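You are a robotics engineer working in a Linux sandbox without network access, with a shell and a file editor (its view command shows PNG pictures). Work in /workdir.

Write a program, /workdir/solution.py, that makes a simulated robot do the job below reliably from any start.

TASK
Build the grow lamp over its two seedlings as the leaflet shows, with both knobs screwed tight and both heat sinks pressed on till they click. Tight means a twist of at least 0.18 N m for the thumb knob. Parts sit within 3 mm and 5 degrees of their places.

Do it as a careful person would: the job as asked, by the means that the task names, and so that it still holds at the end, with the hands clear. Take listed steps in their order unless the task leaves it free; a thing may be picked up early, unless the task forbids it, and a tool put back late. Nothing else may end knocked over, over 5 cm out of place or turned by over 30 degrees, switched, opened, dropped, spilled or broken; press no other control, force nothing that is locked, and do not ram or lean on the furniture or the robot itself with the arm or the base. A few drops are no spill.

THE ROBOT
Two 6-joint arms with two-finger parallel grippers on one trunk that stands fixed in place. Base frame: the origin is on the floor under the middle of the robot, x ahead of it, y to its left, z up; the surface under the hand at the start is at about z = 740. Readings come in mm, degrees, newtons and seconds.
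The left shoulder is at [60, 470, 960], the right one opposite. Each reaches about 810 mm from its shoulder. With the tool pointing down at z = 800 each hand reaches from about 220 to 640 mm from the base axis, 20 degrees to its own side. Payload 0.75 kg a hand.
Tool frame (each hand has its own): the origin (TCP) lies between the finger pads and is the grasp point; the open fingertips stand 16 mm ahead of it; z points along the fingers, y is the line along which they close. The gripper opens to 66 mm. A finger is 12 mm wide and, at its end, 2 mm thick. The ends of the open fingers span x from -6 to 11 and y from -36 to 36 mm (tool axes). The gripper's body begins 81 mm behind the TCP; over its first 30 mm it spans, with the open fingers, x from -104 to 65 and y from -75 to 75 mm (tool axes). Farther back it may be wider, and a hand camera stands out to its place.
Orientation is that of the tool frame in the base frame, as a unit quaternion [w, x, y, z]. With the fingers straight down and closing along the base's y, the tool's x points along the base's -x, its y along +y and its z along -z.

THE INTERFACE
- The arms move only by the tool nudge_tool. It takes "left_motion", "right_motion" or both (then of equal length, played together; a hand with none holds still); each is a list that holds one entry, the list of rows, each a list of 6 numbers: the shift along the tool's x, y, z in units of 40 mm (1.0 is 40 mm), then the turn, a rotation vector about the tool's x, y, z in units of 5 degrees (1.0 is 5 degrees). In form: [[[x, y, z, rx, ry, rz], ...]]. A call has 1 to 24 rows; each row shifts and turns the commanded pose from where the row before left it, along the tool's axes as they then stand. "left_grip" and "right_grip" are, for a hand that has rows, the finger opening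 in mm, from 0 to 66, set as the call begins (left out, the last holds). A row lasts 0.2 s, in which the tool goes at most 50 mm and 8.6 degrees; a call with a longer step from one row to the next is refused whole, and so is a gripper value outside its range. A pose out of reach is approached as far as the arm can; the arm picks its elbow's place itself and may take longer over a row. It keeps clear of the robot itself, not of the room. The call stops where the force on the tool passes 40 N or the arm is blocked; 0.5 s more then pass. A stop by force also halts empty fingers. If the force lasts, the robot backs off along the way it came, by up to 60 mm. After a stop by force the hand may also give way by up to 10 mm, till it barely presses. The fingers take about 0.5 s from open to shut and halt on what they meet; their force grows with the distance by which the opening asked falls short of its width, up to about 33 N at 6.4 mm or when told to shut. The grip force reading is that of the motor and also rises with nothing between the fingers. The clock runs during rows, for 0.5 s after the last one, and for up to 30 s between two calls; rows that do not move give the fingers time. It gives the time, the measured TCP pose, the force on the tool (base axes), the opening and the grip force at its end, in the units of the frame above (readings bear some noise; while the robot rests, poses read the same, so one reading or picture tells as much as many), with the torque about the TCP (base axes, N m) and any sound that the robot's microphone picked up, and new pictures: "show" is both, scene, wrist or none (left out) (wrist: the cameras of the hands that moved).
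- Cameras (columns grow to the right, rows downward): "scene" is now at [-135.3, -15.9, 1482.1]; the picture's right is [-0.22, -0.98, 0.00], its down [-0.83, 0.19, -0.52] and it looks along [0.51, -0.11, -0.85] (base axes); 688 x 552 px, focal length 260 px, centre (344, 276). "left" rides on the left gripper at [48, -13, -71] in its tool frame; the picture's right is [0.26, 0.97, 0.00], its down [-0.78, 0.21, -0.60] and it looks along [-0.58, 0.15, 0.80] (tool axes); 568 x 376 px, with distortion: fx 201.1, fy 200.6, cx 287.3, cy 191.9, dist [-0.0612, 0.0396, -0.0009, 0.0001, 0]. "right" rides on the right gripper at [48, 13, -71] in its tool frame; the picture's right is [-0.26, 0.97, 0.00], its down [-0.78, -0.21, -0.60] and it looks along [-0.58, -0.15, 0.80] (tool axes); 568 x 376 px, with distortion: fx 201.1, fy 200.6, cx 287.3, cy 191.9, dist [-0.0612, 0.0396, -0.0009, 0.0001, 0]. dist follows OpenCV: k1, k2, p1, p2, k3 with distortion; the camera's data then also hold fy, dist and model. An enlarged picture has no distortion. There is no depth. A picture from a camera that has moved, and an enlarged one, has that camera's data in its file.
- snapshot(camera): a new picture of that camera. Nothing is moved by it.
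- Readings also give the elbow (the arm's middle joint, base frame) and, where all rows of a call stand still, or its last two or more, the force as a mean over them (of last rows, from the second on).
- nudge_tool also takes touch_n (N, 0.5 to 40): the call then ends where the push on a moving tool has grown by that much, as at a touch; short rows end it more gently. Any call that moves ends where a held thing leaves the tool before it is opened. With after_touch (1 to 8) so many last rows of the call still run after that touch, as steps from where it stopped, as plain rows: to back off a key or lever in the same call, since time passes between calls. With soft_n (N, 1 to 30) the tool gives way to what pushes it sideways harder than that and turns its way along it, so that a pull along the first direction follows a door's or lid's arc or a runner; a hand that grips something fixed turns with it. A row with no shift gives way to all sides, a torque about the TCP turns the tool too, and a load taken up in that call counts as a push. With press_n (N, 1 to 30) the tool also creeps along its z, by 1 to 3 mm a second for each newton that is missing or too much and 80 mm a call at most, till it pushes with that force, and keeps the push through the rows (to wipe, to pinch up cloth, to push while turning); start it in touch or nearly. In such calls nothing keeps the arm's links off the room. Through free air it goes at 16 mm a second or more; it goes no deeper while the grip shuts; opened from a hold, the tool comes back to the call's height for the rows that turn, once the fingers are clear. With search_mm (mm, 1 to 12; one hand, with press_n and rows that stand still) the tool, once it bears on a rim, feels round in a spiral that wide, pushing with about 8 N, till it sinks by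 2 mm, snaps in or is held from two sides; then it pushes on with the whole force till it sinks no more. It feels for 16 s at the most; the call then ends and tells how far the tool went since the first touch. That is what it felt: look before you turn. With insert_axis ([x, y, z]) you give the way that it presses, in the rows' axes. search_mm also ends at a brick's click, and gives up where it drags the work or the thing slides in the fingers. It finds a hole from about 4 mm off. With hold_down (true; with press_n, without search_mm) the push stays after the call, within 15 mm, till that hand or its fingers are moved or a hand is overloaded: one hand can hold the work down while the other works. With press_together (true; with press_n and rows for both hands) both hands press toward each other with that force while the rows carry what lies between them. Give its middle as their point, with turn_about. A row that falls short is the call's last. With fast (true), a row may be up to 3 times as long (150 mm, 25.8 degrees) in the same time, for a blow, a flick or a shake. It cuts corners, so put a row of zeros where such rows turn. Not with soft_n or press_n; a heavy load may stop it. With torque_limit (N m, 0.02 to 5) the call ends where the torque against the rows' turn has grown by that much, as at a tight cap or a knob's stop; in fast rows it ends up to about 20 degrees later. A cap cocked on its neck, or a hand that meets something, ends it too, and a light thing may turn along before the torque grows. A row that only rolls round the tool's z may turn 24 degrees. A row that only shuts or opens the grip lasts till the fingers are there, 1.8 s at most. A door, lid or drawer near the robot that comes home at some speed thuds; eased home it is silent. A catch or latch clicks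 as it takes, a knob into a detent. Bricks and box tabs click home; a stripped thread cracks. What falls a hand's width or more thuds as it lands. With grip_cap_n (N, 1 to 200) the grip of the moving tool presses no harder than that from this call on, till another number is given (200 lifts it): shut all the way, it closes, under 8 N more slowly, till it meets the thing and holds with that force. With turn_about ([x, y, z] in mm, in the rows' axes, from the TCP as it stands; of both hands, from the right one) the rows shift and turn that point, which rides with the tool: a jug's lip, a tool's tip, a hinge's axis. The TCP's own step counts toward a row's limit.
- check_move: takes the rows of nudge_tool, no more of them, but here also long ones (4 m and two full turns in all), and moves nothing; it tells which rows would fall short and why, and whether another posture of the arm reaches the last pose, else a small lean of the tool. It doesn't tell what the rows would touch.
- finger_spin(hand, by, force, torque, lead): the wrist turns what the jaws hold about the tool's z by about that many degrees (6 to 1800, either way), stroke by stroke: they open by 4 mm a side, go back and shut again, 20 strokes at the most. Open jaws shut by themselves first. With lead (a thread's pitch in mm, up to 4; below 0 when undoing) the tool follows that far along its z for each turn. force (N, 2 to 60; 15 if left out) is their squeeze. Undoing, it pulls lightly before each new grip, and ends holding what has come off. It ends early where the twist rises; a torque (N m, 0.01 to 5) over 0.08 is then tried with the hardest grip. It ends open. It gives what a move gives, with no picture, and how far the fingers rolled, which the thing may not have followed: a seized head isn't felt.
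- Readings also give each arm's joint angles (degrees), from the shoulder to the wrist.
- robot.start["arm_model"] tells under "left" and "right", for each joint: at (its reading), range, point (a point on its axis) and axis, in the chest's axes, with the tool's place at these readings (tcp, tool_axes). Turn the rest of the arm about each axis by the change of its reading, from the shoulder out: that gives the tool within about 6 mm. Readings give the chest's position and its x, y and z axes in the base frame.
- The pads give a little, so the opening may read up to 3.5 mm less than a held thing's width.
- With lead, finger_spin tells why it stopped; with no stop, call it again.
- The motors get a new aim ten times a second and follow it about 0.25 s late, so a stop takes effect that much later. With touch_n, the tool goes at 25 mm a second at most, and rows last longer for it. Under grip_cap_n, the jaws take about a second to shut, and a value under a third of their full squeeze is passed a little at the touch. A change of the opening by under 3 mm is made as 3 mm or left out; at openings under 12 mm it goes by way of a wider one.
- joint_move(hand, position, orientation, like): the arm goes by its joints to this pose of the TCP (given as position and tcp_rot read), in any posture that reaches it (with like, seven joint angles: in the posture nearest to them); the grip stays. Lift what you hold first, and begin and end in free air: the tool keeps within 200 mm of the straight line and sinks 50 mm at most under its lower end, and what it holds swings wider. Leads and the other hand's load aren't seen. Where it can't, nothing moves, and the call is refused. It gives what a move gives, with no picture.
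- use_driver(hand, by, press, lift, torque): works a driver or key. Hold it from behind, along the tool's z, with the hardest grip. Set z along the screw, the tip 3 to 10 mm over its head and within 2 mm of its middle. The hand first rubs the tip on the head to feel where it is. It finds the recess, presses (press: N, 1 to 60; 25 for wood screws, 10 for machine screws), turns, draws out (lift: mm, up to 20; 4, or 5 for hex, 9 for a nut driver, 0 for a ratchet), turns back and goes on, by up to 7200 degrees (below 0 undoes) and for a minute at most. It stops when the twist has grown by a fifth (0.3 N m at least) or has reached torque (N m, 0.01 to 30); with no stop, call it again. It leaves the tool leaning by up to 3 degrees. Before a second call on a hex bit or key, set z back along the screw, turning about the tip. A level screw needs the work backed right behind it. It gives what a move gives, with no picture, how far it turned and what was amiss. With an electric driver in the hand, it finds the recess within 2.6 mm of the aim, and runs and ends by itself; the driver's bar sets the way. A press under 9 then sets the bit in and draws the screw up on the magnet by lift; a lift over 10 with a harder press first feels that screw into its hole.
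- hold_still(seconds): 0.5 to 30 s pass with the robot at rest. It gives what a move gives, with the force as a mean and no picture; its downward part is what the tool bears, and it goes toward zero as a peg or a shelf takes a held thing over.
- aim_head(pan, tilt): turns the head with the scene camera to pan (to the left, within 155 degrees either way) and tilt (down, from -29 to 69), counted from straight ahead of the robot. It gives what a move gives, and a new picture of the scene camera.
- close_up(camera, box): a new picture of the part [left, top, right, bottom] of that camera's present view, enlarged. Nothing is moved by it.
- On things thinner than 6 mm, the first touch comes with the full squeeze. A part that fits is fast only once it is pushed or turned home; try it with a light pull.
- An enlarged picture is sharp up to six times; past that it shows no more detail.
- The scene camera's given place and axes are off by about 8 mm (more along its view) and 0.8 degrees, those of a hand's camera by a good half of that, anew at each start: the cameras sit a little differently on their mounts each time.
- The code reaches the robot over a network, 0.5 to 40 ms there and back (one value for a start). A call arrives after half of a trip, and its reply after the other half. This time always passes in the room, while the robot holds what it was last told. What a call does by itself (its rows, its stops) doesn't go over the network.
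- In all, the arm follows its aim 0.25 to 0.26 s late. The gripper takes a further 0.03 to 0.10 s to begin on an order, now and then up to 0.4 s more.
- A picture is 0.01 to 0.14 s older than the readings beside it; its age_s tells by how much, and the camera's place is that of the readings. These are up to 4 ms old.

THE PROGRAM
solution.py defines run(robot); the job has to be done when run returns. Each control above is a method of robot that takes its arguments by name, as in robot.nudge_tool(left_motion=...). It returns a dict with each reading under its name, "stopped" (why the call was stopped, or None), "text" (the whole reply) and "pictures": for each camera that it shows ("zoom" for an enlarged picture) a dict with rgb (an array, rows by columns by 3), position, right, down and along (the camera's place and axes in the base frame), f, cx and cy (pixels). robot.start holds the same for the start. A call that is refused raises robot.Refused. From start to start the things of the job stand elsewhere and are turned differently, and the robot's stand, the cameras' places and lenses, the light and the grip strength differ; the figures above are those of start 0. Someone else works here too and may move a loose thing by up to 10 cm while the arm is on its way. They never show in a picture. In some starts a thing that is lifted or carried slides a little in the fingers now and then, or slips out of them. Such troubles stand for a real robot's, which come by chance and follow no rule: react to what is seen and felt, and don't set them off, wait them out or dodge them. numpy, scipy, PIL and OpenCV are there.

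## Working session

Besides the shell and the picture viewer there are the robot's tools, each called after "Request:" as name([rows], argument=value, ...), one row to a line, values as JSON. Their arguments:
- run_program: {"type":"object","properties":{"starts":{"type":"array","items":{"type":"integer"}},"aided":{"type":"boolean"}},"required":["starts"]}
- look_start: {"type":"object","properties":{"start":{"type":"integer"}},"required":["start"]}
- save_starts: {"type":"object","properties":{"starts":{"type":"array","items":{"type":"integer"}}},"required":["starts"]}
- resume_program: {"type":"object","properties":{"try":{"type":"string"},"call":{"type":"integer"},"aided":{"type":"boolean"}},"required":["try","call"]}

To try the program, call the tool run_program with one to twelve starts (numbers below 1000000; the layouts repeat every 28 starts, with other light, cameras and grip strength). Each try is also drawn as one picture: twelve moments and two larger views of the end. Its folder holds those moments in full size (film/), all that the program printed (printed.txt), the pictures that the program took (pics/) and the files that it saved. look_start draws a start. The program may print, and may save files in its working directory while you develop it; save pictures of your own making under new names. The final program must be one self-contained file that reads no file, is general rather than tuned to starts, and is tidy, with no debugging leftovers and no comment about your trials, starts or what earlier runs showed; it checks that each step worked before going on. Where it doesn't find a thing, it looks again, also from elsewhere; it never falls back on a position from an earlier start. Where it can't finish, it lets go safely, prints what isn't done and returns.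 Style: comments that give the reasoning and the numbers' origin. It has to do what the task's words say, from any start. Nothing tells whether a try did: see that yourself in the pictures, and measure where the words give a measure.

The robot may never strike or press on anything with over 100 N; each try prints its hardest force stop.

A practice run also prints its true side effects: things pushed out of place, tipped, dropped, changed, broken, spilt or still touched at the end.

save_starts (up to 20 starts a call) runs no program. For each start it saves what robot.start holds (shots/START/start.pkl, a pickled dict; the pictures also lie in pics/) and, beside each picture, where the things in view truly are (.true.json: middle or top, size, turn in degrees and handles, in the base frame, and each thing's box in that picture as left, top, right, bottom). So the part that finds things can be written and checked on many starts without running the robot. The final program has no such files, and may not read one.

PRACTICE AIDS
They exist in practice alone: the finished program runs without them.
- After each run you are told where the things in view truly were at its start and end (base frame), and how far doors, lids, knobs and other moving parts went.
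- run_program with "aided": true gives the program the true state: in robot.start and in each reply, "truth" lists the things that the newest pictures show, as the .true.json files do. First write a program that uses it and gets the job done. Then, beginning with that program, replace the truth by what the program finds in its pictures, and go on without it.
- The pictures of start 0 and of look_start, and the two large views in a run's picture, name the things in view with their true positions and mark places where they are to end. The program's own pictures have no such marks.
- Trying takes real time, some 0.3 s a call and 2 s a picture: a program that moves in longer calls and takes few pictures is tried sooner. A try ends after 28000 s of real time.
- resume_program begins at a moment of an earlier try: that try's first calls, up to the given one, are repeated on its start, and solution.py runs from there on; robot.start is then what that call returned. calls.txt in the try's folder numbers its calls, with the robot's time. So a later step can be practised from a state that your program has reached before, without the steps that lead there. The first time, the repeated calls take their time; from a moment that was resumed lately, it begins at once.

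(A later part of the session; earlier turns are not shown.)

```bash
cd /workdir; cat src/60_job.py
```

```text
# ---------------------------------------------------------------- the job

PITCH = 1.2  # of the studs' thread (mm a turn)
FREE_RUN = 2145  # degrees; the thread is six turns deep, so no knob meets the bar sooner
NIP = 12  # degrees; fingers that slip much farther than this on a seated knob roll off it and drag the lamp
TIGHT = 0.2  # N m beyond the friction; the task asks for 0.18


class Builder(Handler):
    """Builds the lamp in the leaflet's order."""

    def stroke(self, arm, knob, tool, span, force=20):
        """Grip the knob with the hand at tool, turn it clockwise by up to span, let go and come back.

        Near its seat it is watched nip by nip. Gives the number of the nip at which it stayed behind, or 0.
        """
        axis, start, angle, nips, stalled = knob.at, knob.turned, 0, 0, False

        def joints(angles):
            """The hand follows the thread, and presses by 3 mm till that has caught."""
            return [arm.angles(raised(swivel(axis, -angle) @ tool, -PITCH * angle / 360 - 3 * (start < 300)))
                    for angle in angles]

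        self.shut(arm, KNOB, force)
        while angle + NIP <= span and not stalled:
            step = np.clip(FREE_RUN - knob.turned, NIP, min(135, span - angle))
            arm.follow(joints(np.linspace(angle, angle + step, int(step / 8) + 2)), 40, 0)
            angle, knob.turned = angle + step, knob.turned + step
            knob.pose = expected = raised(swivel(axis, -step) @ knob.pose, -PITCH * step / 360)
            knob.twists.append(arm.twist)
            if knob.turned > FREE_RUN:
                nips += 1
                stalled = not self.sight(arm, knob) or wrap(yaw_of(knob.pose) - yaw_of(expected), 45) > NIP / 2
        arm.relax()
        arm.grip(42)
        # An upright hand only turns its last joint, and may do that fast.
        fast = bool(tilt_of(tool) > 177)
        arm.follow(joints(np.linspace(angle, 0, 28)), 110 if fast else 35, fast=fast)
        return nips * stalled

    def screw(self, knob, place):
        """Run a knob down its stud till it stays behind the fingers and needs enough twist; tells if it is on."""
        cost, *choice = cheapest((cost + 500 / span, arm, grip, span) for arm in self.arms
                                 for cost, grip, span in self.strokes(arm, knob, place))
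        if cost == np.inf:
            raise Trouble("no hand can turn the knob")
        arm, grip, span = choice
        arm.opening, stalls, tight = KNOB.opening, 0, False

        def centred():
            """The hand's pose for a stroke, from a new look. A knob that is missed twice has come off."""
            if not self.sight(arm, knob, sink=4, tilt=2):
                if not knob.measured:
                    self.forget(knob)
                knob.measured = False
                raise Trouble("the knob is not seen on its stud")
            return upright(knob.at, yaw_of(place.pose)) @ KNOB.grip(*grip)

        self.travel(arm, raised(upright(knob.at, yaw_of(place.pose)) @ KNOB.grip(*grip), KNOB.hover))
        self.reach_down(arm, KNOB, centred())
        while not tight and stalls < 5 and knob.turned < FREE_RUN + 1080:
            tool = centred()
            if norm((arm.tool - tool)[:3, 3]) > 2:
                arm.glide(tool, side=1.2, spin=3)
            # Squeezed with 20 N the knob slips at about 0.3 N m; each new grip on a stalled one is harder.
            nip = self.stroke(arm, knob, tool, span, 20 + 4 * stalls)
            stalls = stalls + 1 if nip == 1 else min(nip, 1)
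            tight = stalls > 1 and max(knob.twists[-stalls:]) - np.median(knob.twists) > TIGHT
        self.let_go(arm, KNOB)
        # A knob that has not sunk after all those turns has not caught the thread, and is put on anew.
        knob.fitted = bool(stalls or knob.at[2] < place.pose[2, 3] + KNOB.thread - 2)
        self.doubts += ["a knob may not be tight"] * (knob.fitted and not tight)
        return knob.fitted

    def visit(self, sink, kind):
        """Bring the handier hand over a heat sink on the lamp and measure that; gives the arm and its grip's pose."""
        cost, *choice = self.best_grip(kind, sink.pose, self.ground(sink))
        if cost == np.inf:
            raise Trouble("no hand reaches the heat sink")
        arm, grip = choice
        arm.opening = kind.opening
        self.travel(arm, raised(standing(sink.pose) @ kind.grip(*grip), kind.hover))
        if kind is SINK and not self.sight(arm, sink):
            raise Trouble("the heat sink is not seen on the lamp")
        return arm, standing(sink.pose) @ kind.grip(*grip)

    def straighten(self, sink, bar):
        """Check that the fins run across the bar, and turn the heat sink with its shade if they don't."""
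        for tries_left in (2, 1, 0):
            arm, tool = self.visit(sink, SINK)
            self.sight(arm, bar)
            # Half of the 5 degrees that are allowed is left for the error of this measurement.
            if abs(wrap(yaw_of(bar.pose) - yaw_of(sink.pose), 180)) < 2.5:
                return True
            if tries_left:
                self.reach_down(arm, SINK, tool)
                self.shut(arm, SINK, 15)
                self.sight(arm, sink)
                arm.line(swivel(sink.at, wrap(yaw_of(bar.pose) - yaw_of(sink.pose), 180)) @ arm.true_pose(arm.plan), 5, 0)
                self.let_go(arm, SINK)
        self.doubts.append("a heat sink's fins may be askew")
        return True

    def press(self, sink):
        """Push a heat sink straight down, harder and harder, till it snaps."""
        arm, tool = self.visit(sink, FINS)
        arm.glide(raised(tool, 5), side=1.2, spin=3)
        arm.line(raised(tool, -2), 3, 0)
        seat, tip, drift = arm.tool, (0, 0, 16), np.zeros(3)
        for force in range(10, 54, 4):
            # The joints are springs of unlike stiffness; each is led by just what it bears under an upright force.
            joints, axes, here = arm.chain(arm.q + arm.zero)
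            torques = np.cross(axes, apply(here, tip) - joints) @ UP * -force / 1000
            miss = apply(here, tip) - apply(seat, tip)
            drift = (drift - 0.5 * miss) * (1, 1, 0) + miss * UP
            lead = arm.angles(shifted(seat, drift)) + np.degrees(torques / STIFFNESS)
            if arm.follow(np.linspace(arm.plan, lead, 3)[1:], None, 0) or self.snapped or norm(miss) > 8:
                break
        arm.relax()
        arm.line(raised(arm.tool, FINS.hover + 5), 8, 0)
        if not self.snapped:
            raise Trouble("the heat sink has not snapped on")
        return True

    def carry(self, thing, arm, grip, place, end):
        """Take the thing to a place; tells whether it is there."""
        if not self.pick(arm, thing, grip):
            return False
        self.snapped = False
        self.put(arm, place, end)
        if thing.kind.thread and place.carrier:
            # A first stroke starts the thread. From then on the knob is not lifted: that would pull the post out.
            arm.load, thing.fitted, thing.turned = None, True, 0
            self.stroke(arm, thing, arm.tool, 45)
        self.let_go(arm, thing.kind)
        return thing.fitted or self.snapped or self.sits(arm, thing, place)

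    def set_aside(self, thing, taboo=np.zeros((0, 3))):
        starts = {arm: self.grips(arm, thing.kind, thing.pose, self.ground(thing)) for arm in self.arms}
        cost, *move = self.plan_aside(thing, starts, taboo)
        if cost < np.inf:
            self.carry(thing, *move)
        return cost < np.inf

    def right(self, thing):
        """Make the next move that stands a fallen part up again; tells whether there is one."""
        cost, *move = self.plan_righting(thing)
        if cost == np.inf:
            return False
        arm, grip, kind, change, spot = move
        if self.pick(arm, thing, grip):
            thing.kind, arm.hold = kind, arm.hold @ inv(change)
            thing.pose, grip = arm.tool @ arm.hold, (heading_of(inv(arm.hold)), np.nan, 0)
            arm.source = spot.pose, grip
            self.put(arm, spot, grip)
            self.let_go(arm, kind)
            # It may roll or wobble as it is let go, and the turn of its fins or lobes is not known.
            thing.pose, thing.measured = upright((*thing.at[:2], TABLE), yaw_of(thing.pose)), False
        return True

    def drag(self, bar, arm, tools):
        """Pull the bar along with the shut fingers in one of its big holes, then find it anew."""
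        planned = bar.pose
        arm.opening = 0.0
        if not self.approach(arm, bar, tools[0]) or span_of(planned, bar.pose) > 8:
            return
        first, last = (shifted(m, (bar.pose - planned)[:3, 3] * (1, 1, 0)) for m in (tools[0], tools[-1]))
        self.reach_down(arm, BAR, first)
        arm.line(last, 8, 0)
        arm.line(between(last, first, 1 / len(tools)), 8, 0)
        arm.line(raised(arm.tool, BAR.hover), 10, 0)
        self.forget(bar)
        self.survey(last[:3, 3])

    def make_room(self, things, coming=(), gone=()):
        """Do the next thing that brings one of these parts within reach: set a neighbour aside, or drag it."""
        cost, *way = cheapest((*self.plan_room(thing, coming, gone), thing) for thing in things)
        if cost < np.inf:
            aside, taboo, drag, thing = way
            if not aside:
                return self.drag(thing, *drag)
            if any(self.set_aside(other, taboo) for other in sorted(aside, key=lambda other: -other.kind.height)):
                return None
        for thing in things:
            if not thing.measured:
                self.phantoms += (thing,)
                self.forget(thing)
        raise Trouble(f"no grip reaches the {things[0].kind.name}")

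    def free_bar(self):
        """Work towards a grip on the bar that will still be possible beside pots and posts; tells if there is one."""
        coming, gone = self.lamp()[:4], self.loose(POT, POST)
        for bar in self.loose(BAR):
            if self.best_grip(BAR, bar.pose, self.ground(bar, *gone, coming=coming))[0] == np.inf:
                self.make_room([bar], coming, gone)
                return False
        return True

    def open_up(self):
        """Fetch one part out that the standing lamp would shut in; tells whether none is left."""
        lamp = self.lamp()
        for thing in self.loose(KNOB, SHADE, MODULE, SINK):
            now, later = (self.best_grip(thing.kind, thing.pose, self.ground(thing, coming=coming))[0] for coming in ((), lamp))
            if later > max(4.5, now + 1.5) and self.set_aside(thing):
                return False
        return True

    def fit_one(self, kind, place):
        """Make the next move that gets a part of this kind into the place; gives the part once it is there."""
        if not self.loose(kind, *kind.falls):
            self.fallen += (kind,)
            raise Trouble(f"no loose {kind.name} is to be seen")
        cost, *move = cheapest((*self.plan(thing, place), thing) for thing in self.loose(kind))
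        if cost == np.inf:
            return self.make_room(self.loose(kind, *kind.falls))
        arm, grip, target, end, thing = move
        if self.carry(thing, arm, grip, target, end) and target is place:
            thing.fitted = True
            return thing
        return None

    def fasten(self, place):
        """Make the next move that gets a knob onto this stud and tight; tells whether it is."""
        for knob in self.all(KNOB):
            if knob.fitted and norm((knob.pose - place.pose)[:2, 3]) < STUD:
                return self.screw(knob, place)
        self.fit_one(KNOB, place)
        return False

    def recover(self):
        """After a mishap: get clear, set down what is still held, and see where everything stands."""
        self.call("hold_still", seconds=1)
        for arm in self.arms:
            if arm.lost_load():
                self.things.remove(arm.load)
                self.fallen += (arm.load.kind.proper,)
                arm.load = None
            if not arm.load and 3 < arm.gap < 60:
                arm.grip(min(66, arm.gap + 12))
        arm = self.active
        near = arm.tool[:3, 3]
        if arm.slack(raised(arm.tool, 40)) > -2:
            arm.line(raised(arm.tool, 40), 10, 0)
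        if thing := arm.load:
            source, grip = arm.source
            cost, *move = self.plan_aside(thing, {arm: {grip: 0}})
            self.put(arm, *move[2:] if cost < np.inf else (Place(None, source[:3, 3], yaw=yaw_of(source)), grip))
            self.let_go(arm, thing.kind)
            if not self.sight(arm, thing, sink=6, tilt=3):
                self.forget(thing)
        self.survey(near)

    def persist(self, step, *arguments):
        """Repeat a step till it gives a result; a mishap is put right and the step taken up again."""
        mishaps, upset = 0, False
        for _ in range(25):
            try:
                if upset:
                    self.recover()
                    upset = False
                if any(self.right(thing) for thing in self.things if thing.kind is not thing.kind.proper):
                    continue
                if result := step(*arguments):
                    return result
            except Trouble as trouble:
                mishaps, upset = mishaps + 1, True
                if mishaps > 4:
                    raise
                print("Mishap:", trouble)
        raise Trouble("the same step is tried over and over")

    def mount(self, kind, place):
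        return self.persist(self.fit_one, kind, place)

    def build(self):
        sides = (1, -1)
        saucer = self.mount(SAUCER, Place(self.base, (0, 0, PLATE), 6))
        self.persist(self.free_bar)
        for side in sides:
            self.mount(POT, Place(saucer, (side * HOLE, 0, 2.5), 10))
        self.persist(self.open_up)
        posts = [self.mount(POST, Place(self.base, (side * STUD, 0, PLATE), 38 - PLATE)) for side in sides]
        bar = self.mount(BAR, Studs(posts))
        for post in posts:
            self.persist(self.fasten, Place(post, (0, 0, SHOULDER + BAR_TOP), POST_TOP - SHOULDER - BAR_TOP))
        shades = [self.mount(SHADE, Place(bar, (side * HOLE, 0, -12), 26)) for side in sides]
        for shade in shades:
            self.mount(MODULE, Place(shade, (0, 0, 37), 7))
        for shade in shades:
            sink = self.mount(SINK, Place(shade, (0, 0, 37), 7, over=11, guide=bar))
            if not self.snapped:
                self.persist(self.press, sink)
        for sink in self.all(SINK):
            self.persist(self.straighten, sink, bar)

    def withdraw(self):
        """Leave the work with empty hands, well clear of it."""
        try:
            if any(arm.load for arm in self.arms):
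                self.recover()
            for arm in self.arms:
                self.park(arm)
        except Trouble as trouble:
            print("Not done: getting the hands clear;", trouble)


def run(robot):
    builder = Builder(robot)
    try:
        builder.prepare()
        builder.build()
    except (Trouble, robot.Refused) as trouble:
        print("Giving up:", trouble)
    builder.withdraw()
    undone = builder.doubts + [f"{left} x {kind.name} not fitted" for kind, count in STOCK.items() if kind is not HOLDER
                               for left in [count - sum(thing.fitted for thing in builder.all(kind))] if left]
    print("Not done: " + "; ".join(undone) if undone else "The lamp is built.")
```

```bash
cd /workdir; cat src/40_rig.py src/30_arm.py
```

```text
# ---------------------------------------------------------------- what stands on the table

CELL, MAP_CORNER, MAP_SIZE = 2.5, np.array([100.0, -800.0]), np.array([360, 640])
STAND_FRONT, STAND_TOP = 182.0, 842.0  # the robot's own base plate, as far as check_move keeps the hands off it


def cells_of(points):
    return np.clip((points[..., :2] - MAP_CORNER) / CELL + 0.5, 0, MAP_SIZE - 1).astype(np.int32)


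def disc(radius):
    return cv2.getStructuringElement(cv2.MORPH_ELLIPSE, (2 * int(round(radius)) + 1,) * 2)


class Ground:
    """A height map of the clutter and the given things, widened by a small margin and by a large one.

    A plan for later keeps spare mm more of room and of reach, since all will be measured anew by then.
    """

    def __init__(self, clutter, things, spare=0.0):
        self.spare, tops = spare, np.full(MAP_SIZE, TABLE, np.float32)
        hulls = [apply(thing.pose, hull) for thing in things for hull in thing.kind.bulk]
        for hull in sorted(hulls, key=lambda hull: hull[:, 2].max()):
            cv2.fillConvexPoly(tops, cv2.convexHull(cells_of(hull)[:, ::-1].copy()), float(hull[:, 2].max()))
        tops[:int((STAND_FRONT - MAP_CORNER[0]) / CELL)] = STAND_TOP
        self.tops = np.maximum(tops, clutter)
        self.near, self.wide = (cv2.dilate(self.tops, disc(margin / CELL)) for margin in (2.5 + spare, 15))

    def headroom(self, points):
        """The least height of the points above the map, with the small margin and with the large one."""
        x, y = cells_of(points).T
        return (points[:, 2] - self.near[x, y]).min(), (points[:, 2] - self.wide[x, y]).min()

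    def rest(self, kind, m):
        """How a part that falls at m comes to lie: on the plane over all that is under it with the lowest middle."""
        under = np.linspace(0, 0.9 * kind.shape.hull[::5] * (1, 1, 0), 10).reshape(-1, 3)
        tops = self.tops[tuple(cells_of(apply(standing(m), under)).T)]
        a, b, height = linprog(UP, -(under + UP), -tops, bounds=[(-1, 1), (-1, 1), (0, None)]).x
        return upright((*m[:2, 3], height), yaw_of(m)) @ pose(by=np.degrees(np.arctan((b, -a, 0))))


# ---------------------------------------------------------------- the robot as a whole

class Rig:
    """Both arms and the cameras, and what is known of the table."""

    def __init__(self, robot):
        self.robot, self.arms, self.things = robot, [], []
        self.arms = [Arm(self, name) for name in ("right", "left")]
        self.clutter = np.full(MAP_SIZE, TABLE, np.float32)
        self.active, self.snapped, self.doubts = self.arms[0], False, []

    def call(self, name, **arguments):
        reply = getattr(self.robot, name)(**arguments)
        if "left_position" in reply:
            self.snapped |= bool(re.search("snap|click", str(reply.get("heard"))))
            for arm in self.arms:
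                arm.read(reply)
                if arm.load:
                    arm.load.pose = arm.tool @ arm.hold
        return reply

    def all(self, kind):
        return [thing for thing in self.things if thing.kind.proper is kind]

    def loose(self, *kinds):
        return [thing for thing in self.things if thing.kind in kinds and not thing.fitted]

    def ground(self, *without, coming=()):
        without += tuple(arm.load for arm in self.arms)
        things = [thing for thing in self.things if thing not in without] + list(coming)
        return Ground(self.clutter, things, 5 * bool(coming))

    # ------------------------------------------------------------ moving

    def body(self, arm, q, gap, load=True):
        """Points on the hand, its load and the forearm at these joint angles."""
        joints, _, tool = arm.chain(q + arm.zero)
        forearm = np.linspace(joints[3], joints[2], 14)[:, None] + grid((-36, 36), (-36, 36), (-42, -42), pitch=18)
        points = [apply(tool, gripper_points(gap)), forearm.reshape(-1, 3)]
        if load and arm.load:
            points.append(apply(tool @ arm.hold, arm.load.kind.shape.hull[::3]) - arm.load.kind.slide * UP)
        return np.vstack(points)

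    def route(self, arm, goal):
        """Joint angles along a way to the goal: up, across as low as is safe, and down."""
        ground, ends = self.ground(), (arm.tool, goal)

        def aloft(m, height):
            m = raised(m, max(0, height - m[2, 3]))
            x, y, z = m[:3, 3] - HAND * m[:3, 2] - arm.shoulder
            excess = max(0, 1 - np.sqrt(STRETCH ** 2 - z ** 2) / np.hypot(x, y))
            return shifted(m, (-excess * x, -excess * y, 0))

        def climb(m, height):
            """Straight up from m; where the wrist would run out of its range, it stays as it is."""
            path = [arm.angles(m)]
            for z in np.linspace(m[2, 3], height, 9)[1:]:
                q = arm.angles(aloft(m, z))
                path.append(q if arm.slack(arm.true_pose(q)) > -2 else np.r_[q[:3], path[-1][3:]])
            return path

        def headroom(path):
            return np.min([(*ground.headroom(points), points[:, 2].min())
                           for points in (self.body(arm, q, max(arm.gap, arm.opening)) for q in path)], axis=0)

        # Long moves stay above the small loose parts, wherever they may have got to.
        tallest = max([0] + [thing.kind.height for thing in self.loose(POT, SHADE, SINK) if thing is not arm.load])
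        floor = TABLE + (max(tallest, 30) + 15) * (norm((goal - ends[0])[:2, 3]) > 70)
        allowed = min(0, *(headroom([arm.angles(m)])[0] for m in ends)) - 1
        lowest = min(m[2, 3] for m in ends)
        # A way round in front of the lamp is taken only if it saves much height.
        for _, height, detour in sorted((height + 90 * detour, height, detour) for detour in (0, 1)
                                        for height in np.arange(lowest, 1160, 15)):
            up, down = (climb(m, height) for m in ends)
            marks = [up[-1], down[-1]]
            if detour:
                middle = arm.true_pose(np.mean(marks, axis=0))
                marks.insert(1, arm.angles(aloft(shifted(middle, (self.base.at[0] - 160 - middle[0, 3], 0, 0)), height)))
            across = [q for a, b in zip(marks, marks[1:])
                      for q in np.linspace(a, b, int(np.abs((b - a) * (1, 1, 1, .4, .4, .25)).max() / 1.5) + 2)]
            if all(wide > 12 and low > floor for _, wide, low in (headroom([q]) for q in across)) and \
                    headroom(up + down)[0] > allowed and all(arm.slack(arm.true_pose(q)) > -2 for q in marks):
                return up + across + down[::-1]
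        raise Trouble(f"the {arm.name} arm finds no free way")

    def travel(self, arm, goal):
        self.active = arm
        for other in self.arms:
            if other is not arm:
                self.park(other)
        stop = arm.follow(self.route(arm, goal), 35)
        if stop:
            raise Trouble(f"the {arm.name} arm was stopped on its way: {stop}")
        if span_of(arm.tool, goal) > 6:
            arm.line(goal)

    def park(self, arm):
        """Out of the other arm's way and out of the head camera's sight of the parts."""
        spot = tool_pose((250, -arm.sign * 480, 1030))
        if norm(arm.tool[:3, 3] - spot[:3, 3]) > 30:
            arm.follow(self.route(arm, spot), 40)

    # ------------------------------------------------------------ looking with a hand's camera

    def view(self, arm, points, margin=6.0):
        """An enlarged picture of these points and margin mm round them, with the fingers masked."""
        lens = arm.lens
        size = np.array(lens["rgb"].shape[1::-1])
        seen = apply(inv(arm.tool @ arm.mount), points)
        depth = np.maximum(seen[:, 2:], 20)
        low, high = (np.clip((lens["cx"], lens["cy"]) + lens["f"] * (seen[:, :2] + sign * margin) / depth, 0, size)
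                     for sign in (-1, 1))
        low, high = low.min(0), high.max(0)
        half = size / 2 * max(1 / 6, *((high - low) / size))
        middle = np.clip((low + high) / 2, half, size - half)
        picture = self.call("close_up", camera=arm.name, box=[*map(float, middle - half), *map(float, middle + half)])
        picture = picture["pictures"]["zoom"]
        # The joints creep a little after a move, so their angles are taken from the picture's own data.
        q = arm.solve(camera_pose(picture) @ inv(arm.nominal_mount))
        view = self.masked(View(picture, arm.true_pose(q) @ arm.mount), arm, arm.true_pose(q))
        view.q = q
        return view

    def masked(self, view, arm, tool):
        view.tool = tool
        for side in (-1, 1):
            sections = apply(tool, finger_sections(arm.gap, side))
            for pair in zip(sections, sections[1:]):
                view.block(np.vstack(pair))
        return view

    def others(self, thing):
        """The things that may stand in the way of a look at this one."""
        return [(other.kind.shape, other.pose) for other in self.things
                if other is not thing and norm((other.at - thing.at)[:2]) < 260]

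    # ------------------------------------------------------------ calibration

    def vantages(self, arm, target, count, distances):
        """Poses that see the target well, in postures as unlike each other as the room allows."""
        ground, found = self.ground(), []
        towards = np.degrees(np.arctan2(*(target - arm.shoulder)[1::-1]))
        for heading, lean, roll, distance in itertools.product(range(-80, 81, 20), (-10, 5, 20, 35), (-45, 0, 45),
                                                               distances):
            m = tool_pose(target, towards + heading, lean) @ pose(by=(0, 0, roll)) @ pose((-10, 0, -distance))
            if arm.slack(m) > 3 and ground.headroom(self.body(arm, arm.angles(m), 66))[1] > 55:
                found.append(arm.angles(m))
        if not found:
            return []
        found = np.array(found)
        scaled = found / (found.std(0) + 1)
        chosen = [norm(scaled - scaled.mean(0), axis=1).argmin()]
        while len(chosen) < count:
            chosen.append(norm(scaled[:, None] - scaled[chosen], axis=2).min(1).argmax())
        order = chosen[:1] + sorted(chosen[1:], key=lambda i: found[i, 5])
        return [arm.true_pose(found[i]) for i in order]

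    def calibrate(self, base):
        """Find the joints' zero errors and the cameras' true mounts from several looks at the base."""
        sights, first = {}, base.pose
        # Expected errors: the joints, the cameras (from the task's text), and the base as the head saw it.
        spread = np.array(([1, 1, 1, 2, 2, 2] + [3, 3, 3, .35, .35, .35]) * 2 + [20, 20, 2])
        x = np.zeros(27)

        def misfit(trial):
            for arm, own in zip(self.arms, trial[:24].reshape(2, 12)):
                arm.zero, arm.mount = own[:6], pose(own[6:9], own[9:]) @ arm.nominal_mount
            base.pose = first @ upright((*trial[24:26], 0), trial[26])
            misses = [trial / spread]
            for (arm, view), (_, seen, whiten) in sights.items():
                drift = inv(arm.true_pose(view.q) @ arm.mount @ seen) @ base.pose
                misses.append(whiten @ np.r_[drift[:3, 3], turn_of(drift[:3, :3])])
            return np.concatenate(misses)

        def measure(arm, view, doubt):
            view.camera = arm.true_pose(view.q) @ arm.mount
            _, m = view.search(BASE.shape, base.pose, np.array((1, 1, .4, 0, 0, .2)) * doubt, self.others(base))
            m, share, cover = fit([view], BASE.shape, m, (20, 20, 20, 4, 4, 4), (7, 5, 3, 2, 1.3, 1)[2 * (doubt < 5):],
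                                  self.others(base))
            if share > max(0.55, sights.get((arm, view), [0])[0] - 0.02):
                # The arm model itself is good to about 0.4 mm and 0.15 degrees.
                whiten = inv(np.linalg.cholesky(cover + np.diag([.16] * 3 + [.02] * 3)))
                sights[arm, view] = share, inv(view.camera) @ m, whiten
                x[:] = least_squares(misfit, x, x_scale=spread, loss="soft_l1", f_scale=2, max_nfev=12).x
                misfit(x)

        for arm in self.arms:
            views = []
            for m in self.vantages(arm, base.at + 15 * UP, 7, (150, 210)):
                self.travel(arm, m)
                doubt = (55, 15, 8)[min(sum(seer is arm for seer, _ in sights), 2)]
                views.append(self.view(arm, apply(base.pose, BASE.shape.hull), doubt))
                measure(arm, views[-1], doubt)
            # The first views were matched from a poor guess and may have caught on wrong edges.
            for view in views + views:
                measure(arm, view, 3)
            if sum(seer is arm for seer, _ in sights) < 4:
                raise Trouble(f"the {arm.name} hand's camera can't make out the base")

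# ---------------------------------------------------------------- the arms

UPPER_ARM, FOREARM, HAND = np.array([60.0, 0.0, 300.0]), 300.0, 199.8  # from arm_model
JOINT_LOW = np.array([-170, -100, 2, -170, -100, -170.0])  # arm_model's ranges, less a margin
JOINT_HIGH = np.array([170, 69, 172, 170, 120, 170.0])
STRETCH = 598.0  # shoulder to wrist; the links add up to 606, and the aim must be free to lead
# Degrees by which a joint sags below its aim, and by which it trails it while it slides (fitted to the readings).
# The second rows are the growth of each per metre of reach.
SAG = np.array([[0, 0, 0.3, 0, 0.1, 0], [0, 2.7, 0, 0, 0, 0]])
FRICTION = np.array([[0.11, 0.3, 0.38, 0.16, 0.21, 0.21], [0, 1.7, 0, 0, 0, 0]])
STIFFNESS = np.array([43, 265, 227, 78, 37, 10.4])  # N m per radian, from the forces read while pressing


def about_y(angle):
    c, s = np.cos(np.radians(angle)), np.sin(np.radians(angle))
    return np.array([[c, 0, s], [0, 1, 0], [-s, 0, c]])


def about_z(angle):
    c, s = np.cos(np.radians(angle)), np.sin(np.radians(angle))
    return np.array([[c, -s, 0], [s, c, 0], [0, 0, 1]])


class Arm:
    """One arm. Poses given to it and read from it are true ones, with the joints' zero errors taken out.

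    The controller's aim can't be read, and it wanders by 0.4 mm a call. So it is tracked here, led by the
    joints' sag and friction, and put right after each free move from where the joints have come to rest.
    """

    def __init__(self, rig, name):
        self.rig, self.name = rig, name
        self.sign = 1 if name == "right" else -1
        model = rig.robot.start["arm_model"][name]
        self.shoulder = np.array(model["point"][1]) + np.round(rig.robot.start["chest position"])
        self.zero = np.zeros(6)  # true joint angles less read ones
        self.way = np.zeros(6)  # -1 to 1: which way each joint last slid
        self.read(rig.robot.start)
        self.plan, self.aim = self.q, self.aim_for(self.q)  # where the joints should be; what the controller is told
        self.lens = rig.robot.start["pictures"][name]
        self.nominal_mount = inv(self.tool) @ camera_pose(self.lens)
        self.mount = self.nominal_mount
        self.opening = 66.0
        self.load = self.hold = None  # the thing in the fingers, and its pose in the tool's frame
        self.source = self.width = None  # where it stood and the grip that took it; its width there

    def chain(self, q):
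        """Joint points, joint axes and tool pose at these angles."""
        s = self.sign
        swing = about_z(s * q[0])
        elbow = self.shoulder + swing @ about_y(q[1]) @ UPPER_ARM
        fore = swing @ about_y(q[1] + q[2])
        wrist = elbow + FOREARM * fore[:, 2]
        hand = fore @ about_z(s * q[3]) @ about_y(q[4])
        points = np.array([self.shoulder, self.shoulder, elbow, wrist, wrist, wrist])
        axes = np.array([s * UP, swing[:, 1], swing[:, 1], s * fore[:, 2], hand[:, 1], s * hand[:, 2]])
        return points, axes, pose(wrist + HAND * hand[:, 2], hand @ about_z(s * q[5]))

    def solve(self, m):
        """Joint angles for a pose, elbow up and wrist bent down; out of reach, the arm is stretched."""
        x, y, z = m[:3, 3] - HAND * m[:3, 2] - self.shoulder
        upper, span = norm(UPPER_ARM), norm([x, y, z])
        bend = np.arccos(np.clip((span ** 2 - upper ** 2 - FOREARM ** 2) / (2 * upper * FOREARM), -1, 1))
        lift = np.arctan2(np.hypot(x, y), z) - np.arctan2(FOREARM * np.sin(bend), upper + FOREARM * np.cos(bend))
        crook = np.arctan2(UPPER_ARM[0], UPPER_ARM[2])
        swing, q1, q2 = np.degrees([np.arctan2(y, x), lift - crook, bend + crook])
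        r = (about_z(swing) @ about_y(q1 + q2)).T @ m[:3, :3]
        q3, q4, q5 = np.degrees([np.arctan2(r[1, 2], r[0, 2]), np.arccos(np.clip(r[2, 2], -1, 1)),
                                 np.arctan2(r[2, 1], -r[2, 0])])
        return np.array([self.sign * swing, q1, q2, self.sign * q3, q4, self.sign * q5])

    def angles(self, m):
        """The read angles at which the tool truly stands at m."""
        return self.solve(m) - self.zero

    def true_pose(self, q):
        return self.chain(q + self.zero)[2]

    def slack(self, m):
        """How far inside its reach (mm) and joint ranges (degrees) the arm is at m; below 0 it can't."""
        if norm(m[:3, 3] - HAND * m[:3, 2] - self.shoulder) > STRETCH + 6:
            return -10.0
        q = self.angles(m)
        span = norm(self.chain(q)[0][3] - self.shoulder)
        # The wrist is kept well bent and the forearm little rolled: a straight wrist flips over.
        return min(STRETCH - span, *(q - JOINT_LOW), *(JOINT_HIGH - q), q[4] - 13, 75 - abs(q[3]))

    def read(self, reply):
        """Fuse the readings of pose (0.1 mm, 0.12 degrees) and joints (0.1 degrees) into joint angles."""
        q = np.delete(np.array(reply[self.name + "_joint angles"], float), 2)
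        w, x, y, z = reply[self.name + "_tcp_rot"]
        points, axes, m = self.chain(q)
        miss = np.r_[(reply[self.name + "_position"] - m[:3, 3]) / 0.1,
                     turn_of(Rotation.from_quat([x, y, z, w]).as_matrix() @ m[:3, :3].T) / 0.12, np.zeros(6)]
        slope = np.vstack([np.radians(np.cross(axes, m[:3, 3] - points).T) / 0.1, axes.T / 0.12, np.eye(6) / 0.1])
        self.q = q + np.linalg.lstsq(slope, miss, rcond=None)[0]
        self.gap, self.twist = reply[self.name + "_finger_gap"], reply[self.name + "_torque"][2]
        self.push = reply[self.name + "_force"][2]  # upwards; friction alone accounts for up to 8 N of it

    @property
    def tool(self):
        return self.true_pose(self.q)

    def aim_for(self, q):
        reach = norm((self.chain(q)[0][3] - self.shoulder)[:2]) / 1000
        return self.chain(q + (1, reach) @ (self.way * FRICTION - SAG))[2]

    def correct(self, trust):
        """Take that share of each joint's miss as an error of the tracked aim, unless the hand is held up."""
        if self.push < 12:
            self.aim = self.chain(self.solve(self.aim) + trust * np.clip(self.q - self.plan, -1.5, 1.5))[2]

    def send(self, aims, **options):
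        """Play a list of aim poses as rows; ends at the first stop and tells why."""
        longest = 126 if options.get("fast") else 42  # a row may turn by 8.6 degrees, a fast one three times that
        aims = [between(a, b, (i + 1) / count) for a, b in zip([self.aim] + aims, aims)
                for count in [int(span_of(a, b) / longest) + 1] for i in range(count)]
        for first in range(0, len(aims), 24):
            rows, before = [], self.aim
            for aim in aims[first:first + 24]:
                step = inv(before) @ aim
                rows.append([*map(float, step[:3, 3] / 40), *map(float, turn_of(step[:3, :3]) / 5)])
                before = aim
            reply = self.rig.call("nudge_tool", **{self.name + "_motion": [rows], self.name + "_grip": self.opening},
                                  **options)
            stop = reply["stopped"] or ("out of reach" if "out of reach" in reply["text"] else None)
            self.aim = before
            if stop:
                self.plan, self.aim, self.way = self.q, self.chain(self.q)[2], 0 * self.way
            if self.lost_load():
                raise Trouble(f"the {self.load.kind.name} slipped out of the fingers")
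            if stop:
                return stop
        return None

    def lost_load(self):
        return self.load is not None and self.gap < self.width - 6

    def paced(self, path, pace):
        """The way through these joint angles cut into rows of up to pace mm, easing in and out."""
        path = np.array([self.plan] + list(path))
        fine = np.vstack([path[:1]] + [np.linspace(a, b, int(np.abs(b - a).max() / 2) + 2)[1:]
                                       for a, b in zip(path, path[1:])])
        poses = [self.chain(q)[2] for q in fine]
        way = np.cumsum([0] + [span_of(a, b) + 1e-6 for a, b in zip(poses, poses[1:])])
        steps = []
        while sum(steps) < way[-1]:
            count = len(steps) + 1
            steps = [min(pace, 4 * 2.2 ** i, 2.5 * 2.0 ** (count - 1 - i)) for i in range(count)]
        marks = np.cumsum(steps) * way[-1] / sum(steps)
        return np.column_stack([np.interp(marks, way, column) for column in fine.T])

    def follow(self, path, pace=30.0, learn=0.6, **options):
        """Go through a list of joint angles (with no pace, one a row). learn is 0 where the hand may touch."""
        start, aims = self.plan, []
        for q in self.paced(path, pace) if pace else path:
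            self.plan, self.way = q, np.clip(self.way + (q - self.plan) / 0.03, -1, 1)
            aims.append(self.aim_for(q))
        stop = self.send(aims, **options)
        self.correct(learn * (np.abs(self.way) > 0.9) * (np.abs(self.plan - start) > 0.02))
        return stop

    def line(self, goal, pace=15.0, learn=0.6):
        """Straight to a pose."""
        here = self.true_pose(self.plan)
        count = int(span_of(here, goal) / 10) + 1
        return self.follow([self.angles(between(here, goal, (i + 1) / count)) for i in range(count)], pace, learn)

    def glide(self, goal, point=(0, 0, 0), side=0.5, spin=1.0):
        """Come down on a pose again and again, till that point of the tool is within side mm of its upright line.

        A joint that sticks may be anywhere in its friction band. So each is made to slide in from one side;
        then a stroke repeats to 0.4 mm, and the arm can go on down with no joint turning back.
        """
        if self.slack(goal) < -6:
            raise Trouble(f"the {self.name} hand would have to go beyond its reach")
        q = self.angles(goal)
        top = self.angles(raised(goal, 12)) - q
        top = np.where(top < 0, -1, 1) * np.maximum(np.abs(top), 0.3)
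        for trust in (0.6, 0.5, 0.5, 0.5):
            self.follow([q + part * top for part in (1, 1, 0.55, 0.2, 0)], None, 0)
            self.correct(trust)
            miss = apply(self.tool, point) - apply(goal, point)
            askew = abs(wrap(yaw_of(self.tool) - yaw_of(goal)))
            if self.push > 12 or norm(miss[:2]) < side and abs(miss[2]) < 2.5 and askew < spin:
                break
        if norm(miss[:2]) > 6:
            raise Trouble(f"the {self.name} hand does not get to its place")

    def relax(self):
        """Stop pushing."""
        self.plan, self.way = self.q, 0 * self.way
        self.follow([self.q], None)

    def grip(self, opening, force=200, rows=1):
        self.opening = float(opening)
        self.send([self.aim] * rows, grip_cap_n=force)
        return self.gap
```

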